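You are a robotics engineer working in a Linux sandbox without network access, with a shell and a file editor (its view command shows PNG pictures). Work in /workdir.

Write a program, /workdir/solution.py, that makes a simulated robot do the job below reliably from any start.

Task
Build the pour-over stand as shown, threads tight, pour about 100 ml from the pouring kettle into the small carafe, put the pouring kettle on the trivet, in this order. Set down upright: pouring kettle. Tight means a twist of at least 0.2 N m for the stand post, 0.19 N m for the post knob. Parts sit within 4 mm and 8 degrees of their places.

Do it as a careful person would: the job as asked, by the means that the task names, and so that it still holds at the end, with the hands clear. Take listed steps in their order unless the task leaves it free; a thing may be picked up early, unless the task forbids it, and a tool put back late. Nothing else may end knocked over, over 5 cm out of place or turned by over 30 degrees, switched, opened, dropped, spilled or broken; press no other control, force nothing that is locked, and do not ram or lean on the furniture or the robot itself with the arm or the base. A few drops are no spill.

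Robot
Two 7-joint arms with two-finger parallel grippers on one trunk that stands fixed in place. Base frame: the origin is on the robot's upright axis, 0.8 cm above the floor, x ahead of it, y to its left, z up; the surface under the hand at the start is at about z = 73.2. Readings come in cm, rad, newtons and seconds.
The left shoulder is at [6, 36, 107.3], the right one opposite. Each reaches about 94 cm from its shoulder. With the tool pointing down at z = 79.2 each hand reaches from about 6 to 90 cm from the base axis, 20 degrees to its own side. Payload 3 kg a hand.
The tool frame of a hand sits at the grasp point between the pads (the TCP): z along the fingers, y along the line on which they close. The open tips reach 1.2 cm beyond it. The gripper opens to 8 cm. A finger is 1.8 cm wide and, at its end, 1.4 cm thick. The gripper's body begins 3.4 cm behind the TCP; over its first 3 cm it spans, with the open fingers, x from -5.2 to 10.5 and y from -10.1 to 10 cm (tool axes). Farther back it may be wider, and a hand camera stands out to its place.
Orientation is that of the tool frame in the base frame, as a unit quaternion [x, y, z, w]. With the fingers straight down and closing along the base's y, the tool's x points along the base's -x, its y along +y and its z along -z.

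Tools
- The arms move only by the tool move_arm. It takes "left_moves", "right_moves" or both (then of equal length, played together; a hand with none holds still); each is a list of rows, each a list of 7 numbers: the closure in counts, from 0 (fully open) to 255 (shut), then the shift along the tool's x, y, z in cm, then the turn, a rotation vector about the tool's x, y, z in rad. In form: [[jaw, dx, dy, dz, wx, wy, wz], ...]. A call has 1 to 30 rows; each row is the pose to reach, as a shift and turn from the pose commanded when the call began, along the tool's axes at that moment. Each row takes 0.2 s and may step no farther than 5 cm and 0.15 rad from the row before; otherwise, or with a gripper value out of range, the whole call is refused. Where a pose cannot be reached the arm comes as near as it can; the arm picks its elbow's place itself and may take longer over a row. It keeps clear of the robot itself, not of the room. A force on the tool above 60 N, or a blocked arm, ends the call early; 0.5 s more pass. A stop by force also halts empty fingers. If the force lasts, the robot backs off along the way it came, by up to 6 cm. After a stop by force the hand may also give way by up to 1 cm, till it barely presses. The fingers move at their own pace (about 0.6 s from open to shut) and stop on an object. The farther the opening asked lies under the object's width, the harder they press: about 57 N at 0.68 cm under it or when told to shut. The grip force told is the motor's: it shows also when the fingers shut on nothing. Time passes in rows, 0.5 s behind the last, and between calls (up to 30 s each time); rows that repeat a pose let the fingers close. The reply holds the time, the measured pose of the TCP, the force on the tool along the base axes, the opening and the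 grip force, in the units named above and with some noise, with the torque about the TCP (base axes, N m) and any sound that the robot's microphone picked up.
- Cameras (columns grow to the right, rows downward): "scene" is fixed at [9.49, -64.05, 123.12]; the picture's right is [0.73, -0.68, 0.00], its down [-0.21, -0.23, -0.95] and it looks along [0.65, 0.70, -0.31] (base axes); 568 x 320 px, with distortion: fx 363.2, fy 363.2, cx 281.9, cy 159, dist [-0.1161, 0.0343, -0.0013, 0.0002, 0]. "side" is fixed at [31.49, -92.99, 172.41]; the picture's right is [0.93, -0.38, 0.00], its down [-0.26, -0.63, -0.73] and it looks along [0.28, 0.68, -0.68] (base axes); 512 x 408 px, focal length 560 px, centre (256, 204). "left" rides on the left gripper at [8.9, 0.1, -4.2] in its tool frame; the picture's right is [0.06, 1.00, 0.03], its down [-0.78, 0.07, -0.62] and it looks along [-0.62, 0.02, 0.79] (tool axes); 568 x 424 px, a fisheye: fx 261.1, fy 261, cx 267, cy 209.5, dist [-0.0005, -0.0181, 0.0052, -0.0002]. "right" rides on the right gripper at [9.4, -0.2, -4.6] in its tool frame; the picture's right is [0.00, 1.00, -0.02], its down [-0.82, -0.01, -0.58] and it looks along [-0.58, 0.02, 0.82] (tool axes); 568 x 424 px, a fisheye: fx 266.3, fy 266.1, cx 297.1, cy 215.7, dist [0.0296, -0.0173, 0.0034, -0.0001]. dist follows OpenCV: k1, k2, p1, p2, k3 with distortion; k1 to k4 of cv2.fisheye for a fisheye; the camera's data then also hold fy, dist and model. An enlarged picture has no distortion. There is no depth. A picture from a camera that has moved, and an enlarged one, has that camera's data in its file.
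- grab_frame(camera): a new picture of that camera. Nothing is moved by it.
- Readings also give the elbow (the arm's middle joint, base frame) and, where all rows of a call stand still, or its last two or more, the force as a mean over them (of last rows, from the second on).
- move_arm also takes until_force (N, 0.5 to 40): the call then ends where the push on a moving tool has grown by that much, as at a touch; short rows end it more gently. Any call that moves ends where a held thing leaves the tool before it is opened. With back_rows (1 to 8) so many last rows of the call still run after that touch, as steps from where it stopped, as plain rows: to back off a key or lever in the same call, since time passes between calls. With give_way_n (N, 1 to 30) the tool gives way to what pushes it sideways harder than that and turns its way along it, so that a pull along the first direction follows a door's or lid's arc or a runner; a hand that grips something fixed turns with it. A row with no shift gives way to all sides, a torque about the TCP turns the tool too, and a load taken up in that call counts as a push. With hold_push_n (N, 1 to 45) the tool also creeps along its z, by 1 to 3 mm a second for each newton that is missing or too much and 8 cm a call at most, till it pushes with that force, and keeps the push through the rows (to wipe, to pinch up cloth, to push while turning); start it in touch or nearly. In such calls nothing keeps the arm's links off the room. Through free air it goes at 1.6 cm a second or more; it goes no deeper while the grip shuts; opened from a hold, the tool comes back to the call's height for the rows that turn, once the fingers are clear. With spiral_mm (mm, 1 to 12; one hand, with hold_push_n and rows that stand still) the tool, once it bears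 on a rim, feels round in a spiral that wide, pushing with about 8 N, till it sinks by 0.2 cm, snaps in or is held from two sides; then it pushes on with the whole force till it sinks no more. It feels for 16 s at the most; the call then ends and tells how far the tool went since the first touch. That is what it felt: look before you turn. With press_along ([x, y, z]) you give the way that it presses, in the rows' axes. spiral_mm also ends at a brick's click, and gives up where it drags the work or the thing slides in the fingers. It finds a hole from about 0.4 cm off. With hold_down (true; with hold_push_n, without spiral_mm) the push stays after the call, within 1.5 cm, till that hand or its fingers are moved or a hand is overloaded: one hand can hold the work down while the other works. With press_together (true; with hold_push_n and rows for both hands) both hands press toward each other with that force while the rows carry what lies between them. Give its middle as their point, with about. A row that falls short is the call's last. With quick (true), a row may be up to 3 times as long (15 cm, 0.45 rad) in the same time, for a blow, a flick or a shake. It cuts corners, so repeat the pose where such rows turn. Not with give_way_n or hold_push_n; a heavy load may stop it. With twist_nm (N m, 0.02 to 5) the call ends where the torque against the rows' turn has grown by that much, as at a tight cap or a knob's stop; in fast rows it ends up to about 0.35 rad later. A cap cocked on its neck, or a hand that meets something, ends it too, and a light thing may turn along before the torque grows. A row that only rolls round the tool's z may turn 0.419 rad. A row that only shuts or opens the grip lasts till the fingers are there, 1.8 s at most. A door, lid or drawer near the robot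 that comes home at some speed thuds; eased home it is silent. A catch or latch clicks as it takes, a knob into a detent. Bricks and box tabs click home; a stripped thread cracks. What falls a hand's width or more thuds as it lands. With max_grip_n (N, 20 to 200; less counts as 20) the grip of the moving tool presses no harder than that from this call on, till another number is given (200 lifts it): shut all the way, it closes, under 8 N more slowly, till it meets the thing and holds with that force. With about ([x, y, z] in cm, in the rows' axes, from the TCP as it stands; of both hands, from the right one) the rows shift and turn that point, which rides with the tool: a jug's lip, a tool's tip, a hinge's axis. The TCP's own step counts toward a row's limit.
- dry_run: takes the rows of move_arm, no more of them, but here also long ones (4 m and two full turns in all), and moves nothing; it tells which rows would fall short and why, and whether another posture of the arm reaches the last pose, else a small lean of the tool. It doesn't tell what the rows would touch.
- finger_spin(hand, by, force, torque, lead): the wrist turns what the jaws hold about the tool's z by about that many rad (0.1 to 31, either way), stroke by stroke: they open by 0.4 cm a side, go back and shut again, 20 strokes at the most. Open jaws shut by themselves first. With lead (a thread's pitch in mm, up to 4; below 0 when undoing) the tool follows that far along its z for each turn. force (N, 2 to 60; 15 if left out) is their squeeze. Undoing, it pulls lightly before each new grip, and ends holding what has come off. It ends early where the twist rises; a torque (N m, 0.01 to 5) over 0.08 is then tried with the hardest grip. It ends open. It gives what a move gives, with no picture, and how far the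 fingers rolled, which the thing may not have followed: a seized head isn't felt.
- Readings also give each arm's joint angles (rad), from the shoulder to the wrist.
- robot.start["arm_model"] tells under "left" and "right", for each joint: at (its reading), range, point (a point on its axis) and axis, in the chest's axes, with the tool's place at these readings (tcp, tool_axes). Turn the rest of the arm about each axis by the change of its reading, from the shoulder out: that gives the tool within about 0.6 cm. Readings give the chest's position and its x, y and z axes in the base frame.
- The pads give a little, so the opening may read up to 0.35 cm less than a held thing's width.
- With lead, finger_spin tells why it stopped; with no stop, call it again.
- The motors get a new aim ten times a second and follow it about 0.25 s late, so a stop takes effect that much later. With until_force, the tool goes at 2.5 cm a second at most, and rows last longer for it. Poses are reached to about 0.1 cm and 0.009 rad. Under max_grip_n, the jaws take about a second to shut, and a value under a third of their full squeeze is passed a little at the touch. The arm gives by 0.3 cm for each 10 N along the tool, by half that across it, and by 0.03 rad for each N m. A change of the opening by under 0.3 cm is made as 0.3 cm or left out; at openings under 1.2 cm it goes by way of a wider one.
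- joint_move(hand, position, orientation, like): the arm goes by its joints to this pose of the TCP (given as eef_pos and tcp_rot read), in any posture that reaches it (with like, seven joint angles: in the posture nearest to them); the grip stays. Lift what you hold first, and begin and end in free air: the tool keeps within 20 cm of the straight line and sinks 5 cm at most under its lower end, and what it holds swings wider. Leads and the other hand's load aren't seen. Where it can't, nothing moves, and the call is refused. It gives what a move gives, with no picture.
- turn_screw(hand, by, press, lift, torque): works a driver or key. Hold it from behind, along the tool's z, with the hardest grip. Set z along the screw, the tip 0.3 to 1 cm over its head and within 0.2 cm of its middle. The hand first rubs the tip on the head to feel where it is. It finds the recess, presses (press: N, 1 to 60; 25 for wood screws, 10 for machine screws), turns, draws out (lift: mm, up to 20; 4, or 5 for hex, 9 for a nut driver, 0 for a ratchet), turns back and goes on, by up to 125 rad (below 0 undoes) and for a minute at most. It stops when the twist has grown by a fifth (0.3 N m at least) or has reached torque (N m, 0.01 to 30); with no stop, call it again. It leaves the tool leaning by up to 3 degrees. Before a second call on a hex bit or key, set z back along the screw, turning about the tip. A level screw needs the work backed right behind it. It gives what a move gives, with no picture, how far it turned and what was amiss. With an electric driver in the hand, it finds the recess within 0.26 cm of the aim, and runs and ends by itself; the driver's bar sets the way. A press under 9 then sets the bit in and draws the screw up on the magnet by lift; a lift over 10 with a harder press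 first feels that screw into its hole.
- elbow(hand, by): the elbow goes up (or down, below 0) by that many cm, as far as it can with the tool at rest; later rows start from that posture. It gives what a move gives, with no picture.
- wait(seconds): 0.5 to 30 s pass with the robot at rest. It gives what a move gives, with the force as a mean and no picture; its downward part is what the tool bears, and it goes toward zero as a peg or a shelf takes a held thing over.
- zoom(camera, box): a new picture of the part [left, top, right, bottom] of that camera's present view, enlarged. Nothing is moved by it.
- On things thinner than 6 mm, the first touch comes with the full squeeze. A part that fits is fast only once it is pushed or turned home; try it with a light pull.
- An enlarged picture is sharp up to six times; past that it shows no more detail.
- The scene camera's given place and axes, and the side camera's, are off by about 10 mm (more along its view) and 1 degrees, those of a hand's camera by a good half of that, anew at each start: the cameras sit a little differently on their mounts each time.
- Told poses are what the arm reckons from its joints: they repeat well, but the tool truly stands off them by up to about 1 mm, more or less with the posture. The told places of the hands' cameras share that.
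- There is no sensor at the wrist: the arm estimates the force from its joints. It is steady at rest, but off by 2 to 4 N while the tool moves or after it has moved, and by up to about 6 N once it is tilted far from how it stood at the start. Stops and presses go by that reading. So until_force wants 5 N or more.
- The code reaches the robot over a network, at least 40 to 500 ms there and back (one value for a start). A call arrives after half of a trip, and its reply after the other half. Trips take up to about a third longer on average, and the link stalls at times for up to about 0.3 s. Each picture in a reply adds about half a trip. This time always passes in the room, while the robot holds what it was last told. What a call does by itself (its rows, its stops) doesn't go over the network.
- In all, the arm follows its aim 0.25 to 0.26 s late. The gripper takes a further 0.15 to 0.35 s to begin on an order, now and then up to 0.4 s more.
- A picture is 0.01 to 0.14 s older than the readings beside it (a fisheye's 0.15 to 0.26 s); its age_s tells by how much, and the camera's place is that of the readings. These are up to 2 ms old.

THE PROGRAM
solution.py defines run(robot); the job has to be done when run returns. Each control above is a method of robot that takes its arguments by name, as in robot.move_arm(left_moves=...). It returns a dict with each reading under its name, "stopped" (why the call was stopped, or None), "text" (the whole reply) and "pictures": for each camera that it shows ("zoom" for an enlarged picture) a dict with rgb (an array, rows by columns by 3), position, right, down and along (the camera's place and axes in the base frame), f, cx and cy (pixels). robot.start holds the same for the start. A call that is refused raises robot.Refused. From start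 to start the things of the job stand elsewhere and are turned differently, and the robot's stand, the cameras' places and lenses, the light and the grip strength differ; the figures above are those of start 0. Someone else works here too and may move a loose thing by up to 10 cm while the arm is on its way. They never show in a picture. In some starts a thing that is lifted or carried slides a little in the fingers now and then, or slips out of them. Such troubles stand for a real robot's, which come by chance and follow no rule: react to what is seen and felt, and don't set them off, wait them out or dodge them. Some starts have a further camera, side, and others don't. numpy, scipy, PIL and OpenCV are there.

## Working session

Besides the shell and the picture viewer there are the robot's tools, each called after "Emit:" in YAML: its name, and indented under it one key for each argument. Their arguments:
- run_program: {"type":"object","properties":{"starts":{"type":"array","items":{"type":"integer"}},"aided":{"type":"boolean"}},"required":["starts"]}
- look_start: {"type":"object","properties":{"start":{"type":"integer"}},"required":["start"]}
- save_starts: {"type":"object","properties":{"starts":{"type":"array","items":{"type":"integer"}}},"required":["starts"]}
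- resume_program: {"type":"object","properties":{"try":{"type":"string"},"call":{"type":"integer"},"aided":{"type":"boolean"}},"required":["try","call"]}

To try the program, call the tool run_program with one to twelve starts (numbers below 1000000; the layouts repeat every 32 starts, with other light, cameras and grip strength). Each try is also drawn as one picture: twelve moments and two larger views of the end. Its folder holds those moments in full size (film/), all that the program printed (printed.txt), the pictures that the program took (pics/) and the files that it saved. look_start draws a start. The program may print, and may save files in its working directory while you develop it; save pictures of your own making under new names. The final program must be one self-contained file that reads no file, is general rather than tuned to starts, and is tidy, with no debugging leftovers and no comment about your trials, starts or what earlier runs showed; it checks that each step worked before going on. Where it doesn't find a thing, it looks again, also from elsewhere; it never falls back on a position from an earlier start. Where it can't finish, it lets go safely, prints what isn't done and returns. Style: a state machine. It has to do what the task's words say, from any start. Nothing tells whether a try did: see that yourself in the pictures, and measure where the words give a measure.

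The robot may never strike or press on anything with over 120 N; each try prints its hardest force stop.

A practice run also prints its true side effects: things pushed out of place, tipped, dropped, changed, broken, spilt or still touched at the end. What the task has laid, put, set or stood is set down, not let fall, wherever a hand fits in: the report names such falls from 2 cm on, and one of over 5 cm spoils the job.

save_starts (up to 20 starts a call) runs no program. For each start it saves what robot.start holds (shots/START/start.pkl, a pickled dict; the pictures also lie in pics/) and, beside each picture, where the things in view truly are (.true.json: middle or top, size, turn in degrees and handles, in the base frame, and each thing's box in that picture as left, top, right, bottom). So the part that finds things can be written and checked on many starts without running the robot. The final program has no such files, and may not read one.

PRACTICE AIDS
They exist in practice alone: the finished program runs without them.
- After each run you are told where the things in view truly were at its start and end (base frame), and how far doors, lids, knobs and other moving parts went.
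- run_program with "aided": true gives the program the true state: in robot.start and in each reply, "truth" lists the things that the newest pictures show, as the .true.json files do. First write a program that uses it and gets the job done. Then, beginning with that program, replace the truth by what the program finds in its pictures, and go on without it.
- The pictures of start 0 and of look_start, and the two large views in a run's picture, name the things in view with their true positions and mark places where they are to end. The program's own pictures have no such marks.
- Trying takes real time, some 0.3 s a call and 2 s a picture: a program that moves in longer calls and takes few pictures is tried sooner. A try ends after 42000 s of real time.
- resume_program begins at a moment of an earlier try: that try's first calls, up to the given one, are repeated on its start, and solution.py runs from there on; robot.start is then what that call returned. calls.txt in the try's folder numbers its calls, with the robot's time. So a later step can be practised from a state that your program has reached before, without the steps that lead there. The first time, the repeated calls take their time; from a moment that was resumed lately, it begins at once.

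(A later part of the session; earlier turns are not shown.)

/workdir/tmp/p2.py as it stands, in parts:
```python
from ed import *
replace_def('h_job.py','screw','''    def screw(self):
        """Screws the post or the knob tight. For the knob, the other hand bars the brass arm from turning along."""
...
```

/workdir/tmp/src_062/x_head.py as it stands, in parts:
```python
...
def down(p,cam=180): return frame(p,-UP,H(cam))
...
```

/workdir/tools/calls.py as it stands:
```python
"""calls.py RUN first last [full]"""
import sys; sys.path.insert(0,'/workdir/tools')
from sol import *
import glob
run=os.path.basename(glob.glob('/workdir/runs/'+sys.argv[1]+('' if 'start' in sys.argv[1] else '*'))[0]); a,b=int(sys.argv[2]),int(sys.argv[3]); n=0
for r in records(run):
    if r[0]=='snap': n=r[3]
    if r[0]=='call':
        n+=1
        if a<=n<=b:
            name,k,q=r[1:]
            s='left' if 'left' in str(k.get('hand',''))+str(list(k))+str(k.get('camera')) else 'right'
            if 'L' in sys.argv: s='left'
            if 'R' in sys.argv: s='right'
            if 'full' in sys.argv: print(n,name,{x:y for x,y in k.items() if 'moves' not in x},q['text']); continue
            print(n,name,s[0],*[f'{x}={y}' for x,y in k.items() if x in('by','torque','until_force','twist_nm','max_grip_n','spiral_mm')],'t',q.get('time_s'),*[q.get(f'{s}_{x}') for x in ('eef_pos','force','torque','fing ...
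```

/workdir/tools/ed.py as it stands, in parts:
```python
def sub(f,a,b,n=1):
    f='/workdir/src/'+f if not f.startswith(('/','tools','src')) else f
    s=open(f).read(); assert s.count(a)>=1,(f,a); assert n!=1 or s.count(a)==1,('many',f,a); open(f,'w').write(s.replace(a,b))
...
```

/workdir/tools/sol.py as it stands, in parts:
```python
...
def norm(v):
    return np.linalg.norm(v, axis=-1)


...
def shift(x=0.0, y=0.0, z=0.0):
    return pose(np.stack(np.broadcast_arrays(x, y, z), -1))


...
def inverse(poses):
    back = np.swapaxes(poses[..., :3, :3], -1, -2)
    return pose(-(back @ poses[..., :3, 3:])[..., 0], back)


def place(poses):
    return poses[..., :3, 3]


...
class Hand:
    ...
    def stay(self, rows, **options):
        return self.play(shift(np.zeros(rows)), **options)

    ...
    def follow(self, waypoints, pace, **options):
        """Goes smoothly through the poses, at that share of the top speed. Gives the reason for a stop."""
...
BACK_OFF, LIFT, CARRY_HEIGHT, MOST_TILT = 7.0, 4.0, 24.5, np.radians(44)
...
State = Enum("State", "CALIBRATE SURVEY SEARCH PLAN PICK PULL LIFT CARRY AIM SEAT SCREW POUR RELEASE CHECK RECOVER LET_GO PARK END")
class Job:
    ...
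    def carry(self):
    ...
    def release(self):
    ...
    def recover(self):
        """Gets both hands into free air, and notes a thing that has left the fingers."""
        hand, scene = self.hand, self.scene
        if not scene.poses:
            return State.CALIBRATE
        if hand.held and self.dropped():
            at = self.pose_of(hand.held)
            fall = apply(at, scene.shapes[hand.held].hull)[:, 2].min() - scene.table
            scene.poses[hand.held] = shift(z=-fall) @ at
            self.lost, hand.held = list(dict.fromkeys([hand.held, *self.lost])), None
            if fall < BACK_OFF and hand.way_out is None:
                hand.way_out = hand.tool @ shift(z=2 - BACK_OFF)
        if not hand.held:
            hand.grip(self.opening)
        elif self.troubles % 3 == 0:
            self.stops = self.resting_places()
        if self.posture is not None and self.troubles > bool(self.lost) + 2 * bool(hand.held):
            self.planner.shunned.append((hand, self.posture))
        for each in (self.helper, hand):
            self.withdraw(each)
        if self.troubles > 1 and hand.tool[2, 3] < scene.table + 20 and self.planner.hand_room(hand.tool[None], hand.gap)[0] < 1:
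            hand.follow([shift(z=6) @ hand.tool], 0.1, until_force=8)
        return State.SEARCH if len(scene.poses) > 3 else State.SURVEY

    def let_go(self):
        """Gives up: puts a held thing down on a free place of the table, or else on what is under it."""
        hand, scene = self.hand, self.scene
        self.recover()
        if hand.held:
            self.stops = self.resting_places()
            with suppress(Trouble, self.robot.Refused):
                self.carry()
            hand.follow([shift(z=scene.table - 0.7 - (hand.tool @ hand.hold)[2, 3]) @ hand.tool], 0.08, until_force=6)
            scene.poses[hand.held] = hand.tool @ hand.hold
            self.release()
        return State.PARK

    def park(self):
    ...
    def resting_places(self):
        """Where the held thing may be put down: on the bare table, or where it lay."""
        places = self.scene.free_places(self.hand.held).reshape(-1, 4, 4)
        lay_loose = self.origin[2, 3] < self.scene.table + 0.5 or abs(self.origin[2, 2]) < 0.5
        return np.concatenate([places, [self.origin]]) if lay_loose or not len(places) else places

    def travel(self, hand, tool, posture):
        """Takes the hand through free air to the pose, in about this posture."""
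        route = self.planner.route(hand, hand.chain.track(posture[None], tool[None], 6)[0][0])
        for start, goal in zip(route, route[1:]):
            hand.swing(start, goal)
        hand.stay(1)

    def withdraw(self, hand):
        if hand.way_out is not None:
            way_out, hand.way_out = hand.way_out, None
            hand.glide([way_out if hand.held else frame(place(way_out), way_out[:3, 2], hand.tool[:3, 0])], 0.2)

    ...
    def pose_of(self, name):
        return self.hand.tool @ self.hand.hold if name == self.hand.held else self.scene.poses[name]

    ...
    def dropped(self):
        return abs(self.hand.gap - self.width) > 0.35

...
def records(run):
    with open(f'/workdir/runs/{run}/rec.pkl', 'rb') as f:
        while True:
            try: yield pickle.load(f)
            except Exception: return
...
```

Emit:
run_program:
  starts: [170,171,172,173,174,175,176,177,178,179]
  aided: true

```text
start 170: the program ran to its end; ended at 1170 s after 625 calls; force stops 0; side effects: none; picture: runs/065_start170/film.png
truly, at the start (base frame, cm): cork pad middle [54.7, 26.9, 74.7], turned -76.0 degrees; small carafe middle [76.6, 37.3, 80.2], turned -38.0 degrees; brass arm middle [58.3, 14.7, 75.0], turned -75.0 degrees; cone dripper middle [71.3, 48.0, 77.6], turned -47.0 degrees; stand post middle [51.6, 42.5, 75.4], turned 131.0 degrees; post knob middle [69.7, 35.9, 75.0], turned -145.0 degrees; pouring kettle middle [72.8, -8.3, 79.1], turned -158.0 degrees; trivet top [64.6, 0.1, 74.8], turned -168.0 degrees
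truly, at the end (base frame, cm): cork pad middle [73.9, 14.7, 76.1], turned -73.0 degrees; small carafe middle [73.9, 14.7, 82.7], turned -50.0 degrees; brass arm middle [72.7, 18.4, 91.5], turned -71.0 degrees; cone dripper middle [74.0, 14.8, 92.9], turned -41.0 degrees; stand post middle [70.9, 23.5, 84.8], turned -145.0 degrees; post knob middle [70.9, 23.5, 93.5], turned 169.0 degrees; pouring kettle middle [65.1, 0.6, 79.9], turned -135.0 degrees; trivet top [64.6, 0.1, 74.8], turned -168.0 degrees
truly, parts that move: sample box inner wall turns from 90 (shut) to 0 (open) degrees: -0 at the start, -0 to -0 on the way, -0 at the end; sample box wall top turns from 90 (shut) to 0 (open) degrees: -0 at the start, -0 to -0 on the way, -0 at the end; sample box front wall turns from 90 (shut) to 0 (open) degrees: -0 at the start, -0 to -0 on the way, -0 at the end; sample box left front ear turns from 90 (shut) to 0 (open) degrees: -0 at the start, -0 to -0 on the way, -0 at the end; sample box right front ear turns from 90 (shut) to 0 (open) degrees: -0 at the start, -0 to -0 on the way, -0 at the end; sample box right side turns from 90 (shut) to 0 (open) degrees: -0 at the start, -0 to -0 on the way, -0 at the end; sample box right back ear turns from 90 (shut) to 0 (open) degrees: 0 at the start, 0 to 0 on the way, 0 at the end
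Trouble in PICK: the cork pad is not where it was
poured 101 cpu 71

start 171: the program ran to its end; ended at 1006 s after 545 calls; force stops 0; side effects: none; picture: runs/065_start171/film.png
truly, at the start (base frame, cm): cork pad middle [61.7, 36.0, 74.9], turned -94.0 degrees; small carafe middle [70.4, 48.7, 80.4], turned 112.0 degrees; brass arm middle [53.3, 37.4, 75.2], turned 113.0 degrees; cone dripper middle [72.5, 34.4, 77.8], turned -75.0 degrees; stand post middle [59.0, 48.2, 75.4], turned -34.0 degrees; post knob middle [82.3, 21.4, 75.1], turned -123.0 degrees; pouring kettle middle [71.3, -10.7, 79.3], turned -168.0 degrees; trivet top [62.1, 1.5, 74.9], turned 171.0 degrees; trivet middle [62.1, 1.5, 74.6], turned -99.0 degrees
truly, at the end (base frame, cm): cork pad middle [71.5, 14.4, 76.3], turned -61.0 degrees; small carafe middle [71.5, 14.3, 82.8], turned 64.0 degrees; brass arm middle [70.8, 18.2, 91.7], turned -78.0 degrees; cone dripper middle [71.6, 14.5, 93.1], turned -49.0 degrees; stand post middle [69.6, 23.4, 85.0], turned 79.0 degrees; post knob middle [69.6, 23.4, 93.7], turned -91.0 degrees; pouring kettle middle [62.5, 1.9, 80.1], turned -135.0 degrees; trivet top [62.1, 1.5, 74.9], turned 171.0 degrees
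truly, parts that move: sample box inner wall turns from 90 (shut) to 0 (open) degrees: -0 at the start, -0 to -0 on the way, -0 at the end; sample box wall top turns from 90 (shut) to 0 (open) degrees: -0 at the start, -0 to -0 on the way, -0 at the end; sample box front wall turns from 90 (shut) to 0 (open) degrees: -0 at the start, -0 to -0 on the way, -0 at the end; sample box left front ear turns from 90 (shut) to 0 (open) degrees: -0 at the start, -0 to -0 on the way, -0 at the end; sample box right front ear turns from 90 (shut) to 0 (open) degrees: -0 at the start, -0 to -0 on the way, -0 at the end; sample box right side turns from 90 (shut) to 0 (open) degrees: -0 at the start, -0 to -0 on the way, -0 at the end; sample box right back ear turns from 90 (shut) to 0 (open) degrees: 0 at the start, 0 to 0 on the way, 0 at the end
poured 98 cpu 62

start 172: the program ran to its end; ended at 1046 s after 623 calls; force stops 0; side effects: none; picture: runs/065_start172/film.png
truly, at the start (base frame, cm): cork pad middle [81.0, 20.3, 74.9], turned -89.0 degrees; small carafe middle [62.2, 14.9, 80.3], turned -69.0 degrees; brass arm middle [58.1, -6.2, 75.2], turned -99.0 degrees; cone dripper middle [73.9, 12.5, 77.7], turned -115.0 degrees; stand post middle [57.2, 26.0, 75.3], turned 89.0 degrees; post knob middle [82.6, 11.6, 75.1], turned 105.0 degrees; pouring kettle middle [75.4, -34.0, 79.3], turned 176.0 degrees; trivet top [58.0, -22.3, 74.9], turned -174.0 degrees; trivet middle [58.0, -22.3, 74.6], turned -84.0 degrees
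truly, at the end (base frame, cm): cork pad middle [71.8, -9.3, 76.3], turned -32.0 degrees; small carafe middle [71.8, -9.3, 82.8], turned -100.0 degrees; brass arm middle [71.9, -5.5, 91.7], turned -91.0 degrees; cone dripper middle [71.8, -9.3, 93.0], turned -130.0 degrees; stand post middle [71.9, -0.1, 84.9], turned -175.0 degrees; post knob middle [71.9, -0.1, 93.6], turned 98.0 degrees; pouring kettle middle [58.4, -21.8, 80.1], turned -135.0 degrees; trivet top [58.0, -22.3, 74.9], turned -174.0 degrees
truly, parts that move: sample box inner wall turns from 90 (shut) to 0 (open) degrees: -0 at the start, -0 to -0 on the way, -0 at the end; sample box wall top turns from 90 (shut) to 0 (open) degrees: -0 at the start, -0 to -0 on the way, -0 at the end; sample box front wall turns from 90 (shut) to 0 (open) degrees: -0 at the start, -0 to -0 on the way, -0 at the end; sample box left front ear turns from 90 (shut) to 0 (open) degrees: -0 at the start, -0 to -0 on the way, -0 at the end; sample box right front ear turns from 90 (shut) to 0 (open) degrees: -0 at the start, -0 to -0 on the way, -0 at the end; sample box right side turns from 90 (shut) to 0 (open) degrees: -0 at the start, -0 to -0 on the way, -0 at the end; sample box left side turns from 90 (shut) to 0 (open) degrees: -0 at the start, -0 to -0 on the way, -0 at the end
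poured 106 cpu 74

start 173: the program ran to its end; ended at 536 s after 334 calls; force stops 0; side effects: po post on the floor; picture: runs/065_start173/film.png
truly, at the start (base frame, cm): cork pad middle [78.7, 22.2, 75.4], turned -175.0 degrees; small carafe middle [72.4, 31.1, 80.8], turned -115.0 degrees; brass arm middle [62.3, 2.3, 75.7], turned -68.0 degrees; cone dripper middle [88.9, 13.0, 78.2], turned -4.0 degrees; stand post middle [67.9, 23.9, 76.1], turned 113.0 degrees; post knob middle [92.4, 31.0, 75.6], turned 142.0 degrees; pouring kettle middle [83.1, -28.5, 79.8], turned -12.0 degrees; trivet top [65.1, -14.7, 75.4], turned 172.0 degrees; trivet middle [65.1, -14.7, 75.1], turned -98.0 degrees
truly, at the end (base frame, cm): cork pad middle [76.2, -0.5, 76.8], turned 35.0 degrees; small carafe middle [76.2, -0.4, 83.3], turned 159.0 degrees; brass arm middle [62.3, 2.3, 75.7], turned -68.0 degrees; cone dripper middle [88.9, 13.0, 78.2], turned -4.0 degrees; stand post middle [52.8, 20.3, 2.0], turned -37.0 degrees; post knob middle [92.4, 31.0, 75.6], turned 142.0 degrees; pouring kettle middle [83.1, -28.5, 79.8], turned -12.0 degrees; trivet top [65.1, -14.7, 75.4], turned 172.0 degrees
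truly, parts that move: sample box inner wall turns from 90 (shut) to 0 (open) degrees: -0 at the start, -0 to -0 on the way, -0 at the end; sample box wall top turns from 90 (shut) to 0 (open) degrees: -0 at the start, -0 to -0 on the way, -0 at the end; sample box front wall turns from 90 (shut) to 0 (open) degrees: -0 at the start, -0 to -0 on the way, -0 at the end
Trouble in LIFT: the left hand did not arrive: stopped in row 8 (left hand): the held thing left the tool; the commanded pose is now the measured one
Trouble in LIFT: the post has left the fingers
Trouble in SEARCH: the post was not found
Trouble in SEARCH: the post was not found
Trouble in SEARCH: the post was not found
Trouble in SEARCH: the post was not found
Trouble in SEARCH: the post was not found
Trouble in SEARCH: the post was not found
Trouble in SEARCH: the post was not found
Not done: screw the post onto the base
Not done: put the brass arm on the post
Not done: screw the knob onto the post
Not done: set the dripper in the ring
Not done: pour 100 ml into the carafe
Not done: put the kettle on the trivet
poured 0 cpu 126

start 174: the program ran to its end; ended at 874 s after 552 calls; force stops 0; side effects: none; picture: runs/065_start174/film.png
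truly, at the start (base frame, cm): cork pad middle [60.8, 10.4, 74.3], turned -88.0 degrees; small carafe middle [80.1, 25.2, 79.8], turned -1.0 degrees; brass arm middle [63.2, -2.1, 74.6], turned -110.0 degrees; cone dripper middle [82.3, 13.4, 77.2], turned -85.0 degrees; stand post middle [67.0, 27.4, 74.7], turned 139.0 degrees; post knob middle [59.9, 17.7, 74.6], turned -142.0 degrees; pouring kettle middle [77.4, -33.1, 78.7], turned -95.0 degrees; trivet top [63.0, -20.4, 74.4], turned 174.0 degrees
truly, at the end (base frame, cm): cork pad middle [73.9, -6.0, 75.7], turned -94.0 degrees; small carafe middle [73.9, -5.9, 82.3], turned -69.0 degrees; brass arm middle [75.1, -2.1, 91.1], turned -104.0 degrees; cone dripper middle [74.2, -5.9, 92.5], turned -85.0 degrees; stand post middle [76.4, 3.1, 84.4], turned 5.0 degrees; post knob middle [76.4, 3.1, 93.1], turned -168.0 degrees; pouring kettle middle [62.4, -20.3, 79.5], turned 0.0 degrees; trivet top [63.0, -20.4, 74.4], turned 174.0 degrees
truly, parts that move: sample box inner wall turns from 90 (shut) to 0 (open) degrees: -0 at the start, -0 to -0 on the way, -0 at the end; sample box wall top turns from 90 (shut) to 0 (open) degrees: -0 at the start, -0 to -0 on the way, -0 at the end; sample box front wall turns from 90 (shut) to 0 (open) degrees: -0 at the start, -0 to -0 on the way, -0 at the end; sample box left front ear turns from 90 (shut) to 0 (open) degrees: -0 at the start, -0 to -0 on the way, -0 at the end; sample box right front ear turns from 90 (shut) to 0 (open) degrees: -0 at the start, -0 to -0 on the way, -0 at the end; sample box right side turns from 90 (shut) to 0 (open) degrees: -0 at the start, -0 to -0 on the way, -0 at the end; sample box left side turns from 90 (shut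) to 0 (open) degrees: -0 at the start, -0 to -0 on the way, -0 at the end
poured 98 cpu 65

start 175: the program ran to its end; ended at 1048 s after 588 calls; force stops 0; side effects: none; picture: runs/065_start175/film.png
truly, at the start (base frame, cm): cork pad middle [67.7, 17.8, 74.2], turned -78.0 degrees; small carafe middle [92.3, 29.6, 79.6], turned -141.0 degrees; brass arm middle [63.4, 5.8, 74.5], turned -115.0 degrees; cone dripper middle [85.6, 20.4, 77.0], turned 85.0 degrees; stand post middle [74.7, 27.3, 74.9], turned -96.0 degrees; post knob middle [69.6, 28.4, 74.4], turned -89.0 degrees; pouring kettle middle [74.3, -24.7, 78.6], turned -166.0 degrees; trivet top [62.4, -11.6, 74.2], turned 166.0 degrees
truly, at the end (base frame, cm): cork pad middle [76.4, 0.3, 75.6], turned 15.0 degrees; small carafe middle [76.4, 0.3, 82.1], turned -167.0 degrees; brass arm middle [77.2, 4.2, 91.0], turned -102.0 degrees; cone dripper middle [76.4, 0.4, 92.3], turned 73.0 degrees; stand post middle [78.3, 9.4, 84.2], turned -101.0 degrees; post knob middle [78.3, 9.4, 92.9], turned -103.0 degrees; pouring kettle middle [63.0, -11.3, 79.4], turned -150.0 degrees; trivet top [62.4, -11.6, 74.2], turned 166.0 degrees
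truly, parts that move: sample box inner wall turns from 90 (shut) to 0 (open) degrees: -0 at the start, -0 to -0 on the way, -0 at the end; sample box wall top turns from 90 (shut) to 0 (open) degrees: -0 at the start, -0 to -0 on the way, -0 at the end; sample box front wall turns from 90 (shut) to 0 (open) degrees: -0 at the start, -0 to -0 on the way, -0 at the end; sample box left front ear turns from 90 (shut) to 0 (open) degrees: -0 at the start, -0 to -0 on the way, -0 at the end; sample box right front ear turns from 90 (shut) to 0 (open) degrees: -0 at the start, -0 to -0 on the way, -0 at the end; sample box right side turns from 90 (shut) to 0 (open) degrees: -0 at the start, -0 to -0 on the way, -0 at the end
Trouble in SEAT: the carafe did not come to rest in its place
poured 102 cpu 66

start 176: the program ran to its end; ended at 279 s after 159 calls; force stops 0; side effects: none; picture: runs/065_start176/film.png
truly, at the start (base frame, cm): cork pad middle [64.0, 6.6, 74.8], turned -4.0 degrees; small carafe middle [79.5, 19.6, 80.3], turned -158.0 degrees; brass arm middle [65.7, -5.2, 75.1], turned -90.0 degrees; cone dripper middle [83.8, 8.4, 77.7], turned -100.0 degrees; stand post middle [68.9, 15.4, 75.5], turned -88.0 degrees; post knob middle [62.9, 24.8, 75.1], turned 74.0 degrees; pouring kettle middle [75.0, -37.2, 79.2], turned -16.0 degrees; trivet top [64.3, -19.3, 74.9], turned 165.0 degrees; trivet middle [64.3, -19.3, 74.5], turned -105.0 degrees
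truly, at the end (base frame, cm): cork pad middle [78.0, -11.7, 76.2], turned -33.0 degrees; small carafe middle [97.5, 11.5, 77.3], turned 148.0 degrees; brass arm middle [65.7, -5.2, 75.1], turned -90.0 degrees; cone dripper middle [83.6, 7.8, 77.7], turned -101.0 degrees; stand post middle [68.9, 15.4, 75.5], turned -88.0 degrees; post knob middle [62.9, 24.8, 75.1], turned 74.0 degrees; pouring kettle middle [75.0, -37.2, 79.2], turned -16.0 degrees; trivet top [64.3, -19.3, 74.9], turned 165.0 degrees
truly, parts that move: sample box inner wall turns from 90 (shut) to 0 (open) degrees: -0 at the start, -0 to -0 on the way, -0 at the end; sample box wall top turns from 90 (shut) to 0 (open) degrees: -0 at the start, -0 to -0 on the way, -0 at the end; sample box front wall turns from 90 (shut) to 0 (open) degrees: -0 at the start, -0 to -0 on the way, -0 at the end; sample box left front ear turns from 90 (shut) to 0 (open) degrees: -0 at the start, -0 to -0 on the way, -0 at the end; sample box right front ear turns from 90 (shut) to 0 (open) degrees: -0 at the start, -0 to -0 on the way, -0 at the end
Trouble in CARRY: the left hand did not arrive: stopped (left hand): the held thing left the tool; the commanded pose is now the measured one
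Trouble in PLAN: no way was found to take the carafe
Trouble in PLAN: no way was found to take the carafe
Trouble in PLAN: no way was found to take the carafe
Trouble in PLAN: no way was found to take the carafe
Trouble in PLAN: no way was found to take the carafe
Trouble in PLAN: no way was found to take the carafe
Trouble in PLAN: no way was found to take the carafe
Not done: stand the carafe on the pad
Not done: screw the post onto the base
Not done: put the brass arm on the post
Not done: screw the knob onto the post
Not done: set the dripper in the ring
Not done: pour 100 ml into the carafe
Not done: put the kettle on the trivet
poured 0 cpu 44

start 177: the program ran to its end; ended at 1276 s after 640 calls; force stops 0; side effects: none; picture: runs/065_start177/film.png
truly, at the start (base frame, cm): cork pad middle [56.6, 36.3, 74.1], turned 106.0 degrees; small carafe middle [61.7, 50.4, 79.5], turned 149.0 degrees; brass arm middle [56.0, 20.5, 74.4], turned -67.0 degrees; cone dripper middle [78.6, 47.6, 76.9], turned -116.0 degrees; stand post middle [49.7, 44.6, 74.4], turned -111.0 degrees; post knob middle [50.7, 41.5, 74.3], turned 124.0 degrees; pouring kettle middle [73.4, -5.9, 78.5], turned -3.0 degrees; trivet top [68.9, 4.9, 74.1], turned -154.0 degrees
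truly, at the end (base frame, cm): cork pad middle [73.4, 20.0, 75.5], turned 42.0 degrees; small carafe middle [73.4, 19.9, 82.0], turned 100.0 degrees; brass arm middle [72.6, 23.7, 90.9], turned -80.0 degrees; cone dripper middle [73.2, 20.0, 92.2], turned -149.0 degrees; stand post middle [71.7, 29.1, 84.1], turned -165.0 degrees; post knob middle [71.7, 29.0, 92.8], turned 92.0 degrees; pouring kettle middle [69.0, 4.2, 79.3], turned 105.0 degrees; trivet top [68.9, 4.9, 74.1], turned -154.0 degrees
truly, parts that move: sample box inner wall turns from 90 (shut) to 0 (open) degrees: -0 at the start, -0.1 to -0 on the way, 0 at the end; sample box right front ear turns from 90 (shut) to 0 (open) degrees: -0 at the start, -0 to -0 on the way, -0 at the end; sample box wall top turns from 90 (shut) to 0 (open) degrees: -0 at the start, -0 to -0 on the way, -0 at the end; sample box front wall turns from 90 (shut) to 0 (open) degrees: -0 at the start, -0 to -0 on the way, -0 at the end; sample box left front ear turns from 90 (shut) to 0 (open) degrees: -0 at the start, -0 to -0 on the way, 0 at the end; sample box right side turns from 90 (shut) to 0 (open) degrees: -0 at the start, -0 to -0 on the way, -0 at the end; sample box left side turns from 90 (shut) to 0 (open) degrees: 0 at the start, 0 to 0 on the way, 0 at the end; sample box right back ear turns from 90 (shut) to 0 (open) degrees: 0 at the start, 0 to 0 on the way, 0 at the end
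Trouble in CARRY: the right hand did not arrive: stopped in row 11 (right hand): the held thing left the tool; the commanded pose is now the measured one
poured 99 cpu 79

start 178: the program ran to its end; ended at 1019 s after 640 calls; force stops 0; side effects: none; picture: runs/065_start178/film.png
truly, at the start (base frame, cm): cork pad middle [64.7, 28.2, 75.4], turned 82.0 degrees; small carafe middle [59.9, 36.4, 80.9], turned 116.0 degrees; brass arm middle [59.1, 13.1, 75.7], turned -81.0 degrees; cone dripper middle [80.6, 38.2, 78.3], turned -51.0 degrees; stand post middle [79.0, 27.5, 76.1], turned -164.0 degrees; post knob middle [54.9, 22.4, 75.7], turned -111.0 degrees; pouring kettle middle [70.9, -21.5, 79.8], turned 1.0 degrees; trivet top [61.8, -8.1, 75.4], turned 173.0 degrees; trivet middle [61.8, -8.1, 75.1], turned -97.0 degrees
truly, at the end (base frame, cm): cork pad middle [74.3, 7.4, 76.8], turned -9.0 degrees; small carafe middle [74.3, 7.4, 83.4], turned 68.0 degrees; brass arm middle [73.3, 11.2, 92.2], turned -80.0 degrees; cone dripper middle [74.0, 7.5, 93.6], turned -85.0 degrees; stand post middle [72.2, 16.5, 85.5], turned -92.0 degrees; post knob middle [72.2, 16.5, 94.2], turned -168.0 degrees; pouring kettle middle [61.3, -8.2, 80.6], turned 0.0 degrees; trivet top [61.8, -8.1, 75.4], turned 173.0 degrees
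truly, parts that move: sample box inner wall turns from 90 (shut) to 0 (open) degrees: -0 at the start, -0 to -0 on the way, -0 at the end; sample box wall top turns from 90 (shut) to 0 (open) degrees: -0 at the start, -0 to -0 on the way, -0 at the end; sample box front wall turns from 90 (shut) to 0 (open) degrees: -0 at the start, -0 to -0 on the way, -0 at the end; sample box left front ear turns from 90 (shut) to 0 (open) degrees: -0 at the start, -0 to -0 on the way, -0 at the end; sample box right front ear turns from 90 (shut) to 0 (open) degrees: -0 at the start, -0 to -0 on the way, -0 at the end; sample box right side turns from 90 (shut) to 0 (open) degrees: -0 at the start, -0 to -0 on the way, -0 at the end; sample box left side turns from 90 (shut) to 0 (open) degrees: -0 at the start, -0 to -0 on the way, -0 at the end
poured 97 cpu 67

start 179: the program ran to its end; ended at 865 s after 552 calls; force stops 0; side effects: none; picture: runs/065_start179/film.png
truly, at the start (base frame, cm): cork pad middle [64.6, 44.2, 74.8], turned -119.0 degrees; small carafe middle [72.4, 52.3, 80.3], turned 42.0 degrees; brass arm middle [67.2, 23.8, 75.1], turned -87.0 degrees; cone dripper middle [82.7, 51.8, 77.7], turned 87.0 degrees; stand post middle [76.9, 39.8, 75.5], turned 24.0 degrees; post knob middle [77.4, 46.1, 75.1], turned -127.0 degrees; pouring kettle middle [83.5, -5.3, 79.2], turned 178.0 degrees; trivet top [72.1, 9.1, 74.9], turned -157.0 degrees
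truly, at the end (base frame, cm): cork pad middle [80.2, 22.1, 76.2], turned -123.0 degrees; small carafe middle [80.1, 22.0, 82.8], turned 23.0 degrees; brass arm middle [80.4, 25.9, 91.6], turned -94.0 degrees; cone dripper middle [80.1, 22.1, 93.0], turned 37.0 degrees; stand post middle [80.8, 31.3, 84.9], turned -107.0 degrees; post knob middle [80.8, 31.3, 93.6], turned 56.0 degrees; pouring kettle middle [72.7, 9.3, 80.0], turned -164.0 degrees; trivet top [72.1, 9.1, 74.9], turned -157.0 degrees
truly, parts that move: sample box inner wall turns from 90 (shut) to 0 (open) degrees: -0 at the start, -0 to -0 on the way, -0 at the end; sample box wall top turns from 90 (shut) to 0 (open) degrees: -0 at the start, -0 to -0 on the way, -0 at the end; sample box right front ear turns from 90 (shut) to 0 (open) degrees: -0 at the start, -0 to -0 on the way, -0 at the end; sample box front wall turns from 90 (shut) to 0 (open) degrees: -0 at the start, -0 to -0 on the way, -0 at the end; sample box left front ear turns from 90 (shut) to 0 (open) degrees: -0 at the start, -0 to -0 on the way, -0 at the end; sample box right side turns from 90 (shut) to 0 (open) degrees: -0 at the start, -0 to -0 on the way, -0 at the end; sample box right back ear turns from 90 (shut) to 0 (open) degrees: 0 at the start, 0 to 0 on the way, 0 at the end; sample box right lid wing turns from 90 (shut) to 0 (open) degrees: 0 at the start, 0 to 0 on the way, 0 at the end
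poured 97 cpu 62
```

```bash
cd /workdir; grep -n -A32 "PICK \['post'\]" runs/065_start173/log.txt | head -48 | cut -c1-170; echo; grep -n -A22 "PICK \['carafe'\]" runs/065_start176/log.txt | head -30| cut -c1-170
```

```text
67:PICK ['post'] left via call 115 t 173.6 cpu 32 cost 8.6
68-    around p45 knob like=0.97
69-    measure p46 post by=[ 0.09 -0.21 -0.02] like=1.39 err=[ 0.09 -0.16 -0.24]
70-    measure p47 post by=[-0.04 -0.03 -0.01] like=1.49 err=[ 0.06 -0.18 -0.24]
71-LIFT ['post'] left via call 125 t 191.1 cpu 33 cost 8.6
72-    hold p48 post by=[-0.01 -0.   -0.08] rot=[ 0.    0.13 -0.16] like=1.39 err=[ 0.08 -0.16 -0.15]
73-CARRY ['post'] left via call 127 t 193.5 cpu 33 cost 8.6
74-AIM ['post'] left via call 132 t 202.4 cpu 34 cost 1.2
75-    hold p49 post by=[-0.   -0.   -0.01] rot=[ 0.01 -0.86  0.3 ] like=1.45 err=[ 0.06  0.06 -0.19]
76-    around p50 dripper like=1.09
77-    around p51 knob like=0.87
78-    hold p52 post by=[-0. -0.  0.] rot=[ 0.   -0.06  0.03] like=1.43 err=[ 0.13  0.01 -0.19]
79-    aim p52 miss=[-0.01 -0.07]
80-SEAT ['post'] left via call 137 t 205.5 cpu 34 cost 1.2
81-    seat p52 high=-0.04
82-RELEASE ['post'] left via call 138 t 210.2 cpu 34 cost 1.2
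83-PLAN ['post'] left via call 140 t 214.6 cpu 34 cost 1.2
84:PICK ['post'] left  call 140 t 214.6 cpu 36 cost 1.7
85-    around p53 dripper like=0.77
86-    around p55 knob like=0.9
87-    measure p56 post by=[-0.17 -0.12 -0.  ] like=1.41 err=[-0.06  0.03 -0.13]
88-    measure p57 post by=[ 0.01 -0.01 -0.  ] like=1.42 err=[-0.04  0.03 -0.13]
89-LIFT ['post'] left  call 154 t 232.8 cpu 37 cost 1.7
90-Trouble in LIFT: the post has left the fingers
91-RECOVER ['post'] left  call 155 t 235.2 cpu 37 cost 1.7
92-    ! move_arm   {'heard': 'thud'}
93-SEARCH ['post'] left  call 157 t 239.0 cpu 37 cost 1.7
94-    search p59 post merit=[0.55 0.51 0.49]
95-    around p60 post like=0.17
96-    search p60 post merit=[0.59 0.58 0.56]
97-    around p61 post like=0.2
98-    search p61 post merit=[0.63 0.63 0.63]
99-    around p62 post like=0.23
100-    search p62 post merit=[0.63 0.58 0.58]
101-    around p63 post like=0.2
102-    search p63 post merit=[0.65 0.56 0.53]
103-Trouble in SEARCH: the post was not found
104-RECOVER ['post'] left  call 181 t 277.5 cpu 49 cost 1.9
105-SEARCH ['post'] left  call 182 t 281.9 cpu 49 cost 1.9
106-    search p65 post merit=[0.69 0.69 0.62]
107-    around p66 post like=0.14
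108-    search p66 post merit=[0.59 0.53 0.48]
109-    around p67 post like=0.13
110-    search p67 post merit=[0.61 0.61 0.59]
111-    around p68 post like=0.18
112-    search p68 post merit=[0.64 0.63 0.58]
113-    around p69 post like=0.24
114-    search p69 post merit=[0.63 0.63 0.62]

46:PICK ['carafe'] left  call 76 t 134.5 cpu 24 cost 2.5
47-    measure p34 carafe by=[-0.02 -0.09  0.  ] like=1.67 err=[ 0.14  0.09 -0.17]
48-    measure p35 carafe by=[-0.07 -0.06  0.  ] like=1.7 err=[ 0.07  0.03 -0.17]
49-LIFT ['carafe'] left  call 90 t 158.9 cpu 24 cost 2.5
50-    hold p36 carafe by=[ 0.03  0.   -0.04] rot=[-0.05 -0.12 -0.23] like=1.74 err=[ 0.07 -0.03 -0.15]
51-CARRY ['carafe'] left  call 92 t 161.6 cpu 25 cost 2.5
52-    ! joint_move  stopped (left hand): the held thing left the tool; the commanded pose is now the measured one {'heard': 'thud'}
53-Trouble in CARRY: the left hand did not arrive: stopped (left hand): the held thing left the tool; the commanded pose is now the measured one
54-RECOVER ['carafe'] left  call 93 t 164.1 cpu 25 cost 0.9
55-SEARCH ['carafe'] left  call 94 t 165.5 cpu 25 cost 0.9
56-    search p38 carafe merit=[2.03 2.02 2.02]
57-SEARCH ['carafe'] left  call 102 t 176.8 cpu 27 cost 0.8
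58-PLAN ['carafe'] left  call 102 t 176.8 cpu 27 cost 0.8
59-Trouble in PLAN: no way was found to take the carafe
60-RECOVER ['carafe'] left  call 102 t 176.8 cpu 28 cost 0.8
61-SEARCH ['carafe'] left  call 103 t 180.9 cpu 28 cost 0.8
62-    search p40 carafe merit=[2.1 2.1 2.1]
63-SEARCH ['carafe'] left  call 111 t 192.3 cpu 30 cost 0.9
64-PLAN ['carafe'] left  call 111 t 192.3 cpu 30 cost 0.9
65-Trouble in PLAN: no way was found to take the carafe
66-RECOVER ['carafe'] left  call 111 t 192.3 cpu 30 cost 0.9
67-SEARCH ['carafe'] left  call 112 t 196.4 cpu 30 cost 0.9
68-    search p42 carafe merit=[2.03 2.03 2.03]
```

```bash
cd /workdir && grep -n -B6 -A6 "Trouble in LIFT: the left" runs/065_start173/log.txt | cut -c1-170; cd tools; python calls.py 065_start173 151 157 L; python calls.py 065_start176 88 94 L
```

```text
36-PICK ['carafe'] left  call 66 t 100.1 cpu 24 cost 2.1
37-    around p28 knob like=1.06
38-    measure p29 carafe by=[0.01 0.11 0.  ] like=1.71 err=[ 0.03  0.13 -0.15]
39-    measure p30 carafe by=[-0. -0.  0.] like=1.76 err=[ 0.03  0.13 -0.15]
40-LIFT ['carafe'] left  call 77 t 119.6 cpu 24 cost 2.1
41-    ! move_arm  stopped in row 8 (left hand): the held thing left the tool; the commanded pose is now the measured one {}
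42:Trouble in LIFT: the left hand did not arrive: stopped in row 8 (left hand): the held thing left the tool; the commanded pose is now the measured one
43-RECOVER ['carafe'] left  call 78 t 121.4 cpu 24 cost 2.1
44-SEARCH ['carafe'] left  call 80 t 125.4 cpu 24 cost 2.1
45-    search p32 carafe merit=[1.84 1.08 1.07]
46-SEARCH ['carafe'] left  call 88 t 134.2 cpu 26 cost 0.8
47-PLAN ['carafe'] left  call 88 t 134.2 cpu 26 cost 0.8
48-PICK ['carafe'] left  call 88 t 134.2 cpu 27 cost 2.0
151 move_arm l until_force=8 t 228.3 [64.11, 20.43, 92.92] [-0.3, 0.2, 0.0] [-0.15, -0.19, 0.0] 3.58 
152 zoom l t None None None None None 
153 move_arm l until_force=8 t 231.6 [64.17, 20.39, 89.4] [-1.3, 0.1, -0.1] [-0.11, -0.04, -0.04] 3.58 
154 move_arm l max_grip_n=200.0 t 232.8 [64.17, 20.39, 89.41] [-1.2, 0.2, 0.0] [-0.11, -0.06, -0.05] 2.08 
155 move_arm l t 235.2 [64.11, 20.43, 93.41] [-1.0, -0.9, -3.3] [0.03, -0.06, -0.12] 0.9 
156 move_arm l max_grip_n=200 t 236.4 [64.11, 20.43, 93.41] [-0.9, -0.9, -2.3] [0.02, -0.05, -0.12] 3.62 
157 move_arm l t 239.0 [64.15, 20.42, 98.38] [-1.1, -0.6, -1.5] [-0.02, -0.35, -0.15] 3.62 
88 zoom l t None None None None None 
89 move_arm l until_force=8 t 157.0 [79.54, 19.54, 86.16] [1.5, -2.7, -0.6] [0.34, -0.2, 0.34] 7.3 
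90 move_arm l max_grip_n=40 t 158.9 [79.53, 19.54, 86.16] [1.3, -2.6, -0.5] [0.33, -0.22, 0.34] 5.28 
91 move_arm l t 161.6 [79.51, 19.5, 90.13] [-0.2, 0.4, -2.4] [-0.03, 0.04, -0.23] 5.28 
92 zoom l t None None None None None 
93 joint_move l t 164.1 [78.33, 19.43, 102.91] [1.9, -0.4, -0.5] [0.2, 0.15, 0.22] 4.1 stopped (left hand): the held thing left
94 move_arm l max_grip_n=200 t 165.5 [78.32, 19.41, 102.79] [1.0, -0.1, 0.1] [0.03, 0.06, 0.13] 7.3 
```

View /workdir/runs/065_start176/film.png

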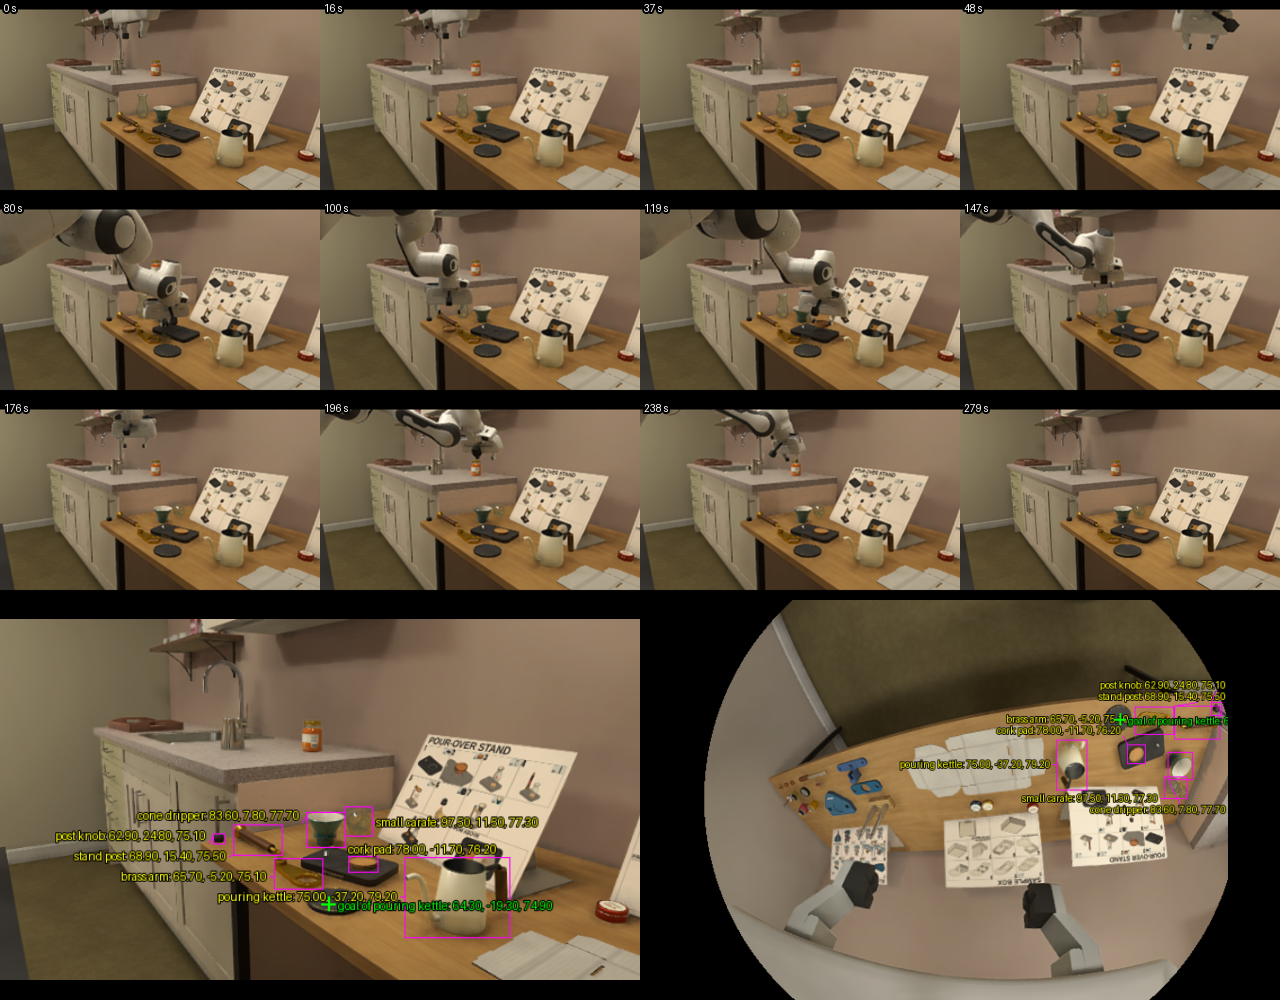

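```bash
cd /workdir && PYTHONPATH=tools python - <<'EOF'
from ed import *
sub('h_job.py','''        if hand.held and self.dropped():
            at = self.pose_of(hand.held)
''','''        if hand.held and self.dropped():
            hand.stay(4)
            if hand.gap > 0.6:  # it has slid till the fingers caught another part of it
                hand.hold = inverse(hand.tool) @ shift(z=-2) @ hand.tool @ hand.hold
                self.put_down()
            at = self.pose_of(hand.held)
''')
sub('h_job.py','''        """Gives up: puts a held thing down on a free place of the table, or else on what is under it."""
        hand, scene = self.hand, self.scene
        self.recover()
        if hand.held:
            self.stops = self.resting_places()
            with suppress(Trouble, self.robot.Refused):
                self.carry()
            hand.follow([shift(z=scene.table - 0.7 - (hand.tool @ hand.hold)[2, 3]) @ hand.tool], 0.08, until_force=6)
            scene.poses[hand.held] = hand.tool @ hand.hold
            self.release()
        return State.PARK
''','''        """Gives up, and puts a held thing down."""
        self.recover()
        if self.hand.held:
            self.put_down()
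            self.scene.poses[self.name] = self.pose_of(self.name)
            self.release()
        return State.PARK
''')
sub('h_job.py','''    def travel(self, hand, tool, posture):''','''    def put_down(self):
        """Lowers the held thing till it bears: where it was just taken, on a free place, or else on what is under it."""
        hand, self.stops = self.hand, self.resting_places()
        if norm((place(self.pose_of(hand.held)) - place(self.origin))[:2]) > 1:
            with suppress(Trouble, self.robot.Refused):
                self.withdraw(hand)
                self.carry()
        hand.follow([shift(z=self.scene.table - 4 - self.pose_of(hand.held)[2, 3]) @ hand.tool], 0.05, until_force=6)
        hand.way_out = hand.tool @ shift(z=-BACK_OFF)

    def travel(self, hand, tool, posture):''')
EOF
python tools/build.py dev resume=065_start173 until=brass-arm; cat > tools/via.py <<'EOF'
import sys; sys.path.insert(0,'/workdir/tools')
from sol import *
import glob
for d in sorted(sum((glob.glob(f'/workdir/runs/{r}_*') for r in sys.argv[1:]),[])):
    run=os.path.basename(d); out=[]
    for r in records(run):
        if r[0]=='snap' and r[2]['state']=='RELEASE' and r[2]['job']['stops'] is not None:
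            s=r[2]; n=s['job']['name']
            if n!='base': out.append(f"{n} {np.round(place(inverse(s['scene']['poses']['room'])@s['job']['goal'])[:2])}")
    print(run,*out,sep='; ')
EOF
cd tools; python via.py 063 065
```

```text
2160 lines
063_start160; post [  6. -68.]
063_start161; post [ 12. -14.]
063_start162; dripper [  6. -64.]; post [ 26. -14.]; post [ 19. -64.]
063_start163; post [ 30. -26.]; post [  4. -13.]
063_start164; dripper [  7. -66.]; post [  4. -25.]
063_start165; dripper [  4. -58.]; post [ 10. -20.]
063_start166; post [13. -6.]; post [  4. -41.]
063_start167; dripper [  8. -13.]; post [ 21. -18.]; post [ 28. -13.]; knob [  5. -35.]; kettle [  9. -64.]
063_start168; post [ 6. -7.]
063_start169; post [  7. -64.]
065_start170; post [  8. -16.]
065_start171; knob [  4. -25.]; post [  4. -58.]
065_start172; post [  7. -17.]; dripper [  6. -64.]; knob [  5. -38.]
065_start173; post [  8. -14.]
065_start174; post [  4. -23.]
065_start175; post [  6. -18.]
065_start176
065_start177; knob [  4. -44.]; post [  8. -16.]; kettle [  7. -66.]; kettle [  6. -38.]
065_start178; post [  4. -40.]
065_start179; post [  4. -56.]; knob [  8. -18.]
```

Emit:
resume_program:
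  try: "065_start173"
  call: 155
  aided: true

```text
start 173: the program ran to its end; ended at 441 s after 125 calls; force stops 0; side effects: none; picture: runs/066_start173/film.png
truly, at the start (base frame, cm): cork pad middle [78.7, 22.2, 75.4], turned -175.0 degrees; small carafe middle [72.4, 31.1, 80.8], turned -115.0 degrees; brass arm middle [62.3, 2.3, 75.7], turned -68.0 degrees; cone dripper middle [88.9, 13.0, 78.2], turned -4.0 degrees; stand post middle [67.9, 23.9, 76.1], turned 113.0 degrees; post knob middle [92.4, 31.0, 75.6], turned 142.0 degrees; pouring kettle middle [83.1, -28.5, 79.8], turned -12.0 degrees; trivet top [65.1, -14.7, 75.4], turned 172.0 degrees; trivet middle [65.1, -14.7, 75.1], turned -98.0 degrees
truly, at the end (base frame, cm): cork pad middle [76.4, -0.3, 76.8], turned 33.0 degrees; small carafe middle [76.4, -0.2, 83.3], turned 157.0 degrees; brass arm middle [62.3, 2.3, 75.7], turned -68.0 degrees; cone dripper middle [88.9, 13.0, 78.2], turned -4.0 degrees; stand post middle [76.7, 9.1, 85.4], turned -163.0 degrees; post knob middle [92.4, 31.0, 75.6], turned 142.0 degrees; pouring kettle middle [83.1, -28.5, 79.8], turned -12.0 degrees; trivet top [65.1, -14.7, 75.4], turned 172.0 degrees; stand base middle [76.5, 3.1, 76.2], turned -92.0 degrees; trivet middle [65.1, -14.7, 75.1], turned -98.0 degrees; pour-over stand leaflet middle [109.9, -2.1, 87.9], turned -80.0 degrees
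truly, parts that move: sample box inner wall turns from 90 (shut) to 0 (open) degrees: -0 at the start, -0 to -0 on the way, -0 at the end; sample box wall top turns from 90 (shut) to 0 (open) degrees: -0 at the start, -0 to -0 on the way, -0 at the end; sample box front wall turns from 90 (shut) to 0 (open) degrees: -0 at the start, -0 to -0 on the way, -0 at the end
poured 0 cpu 12
```

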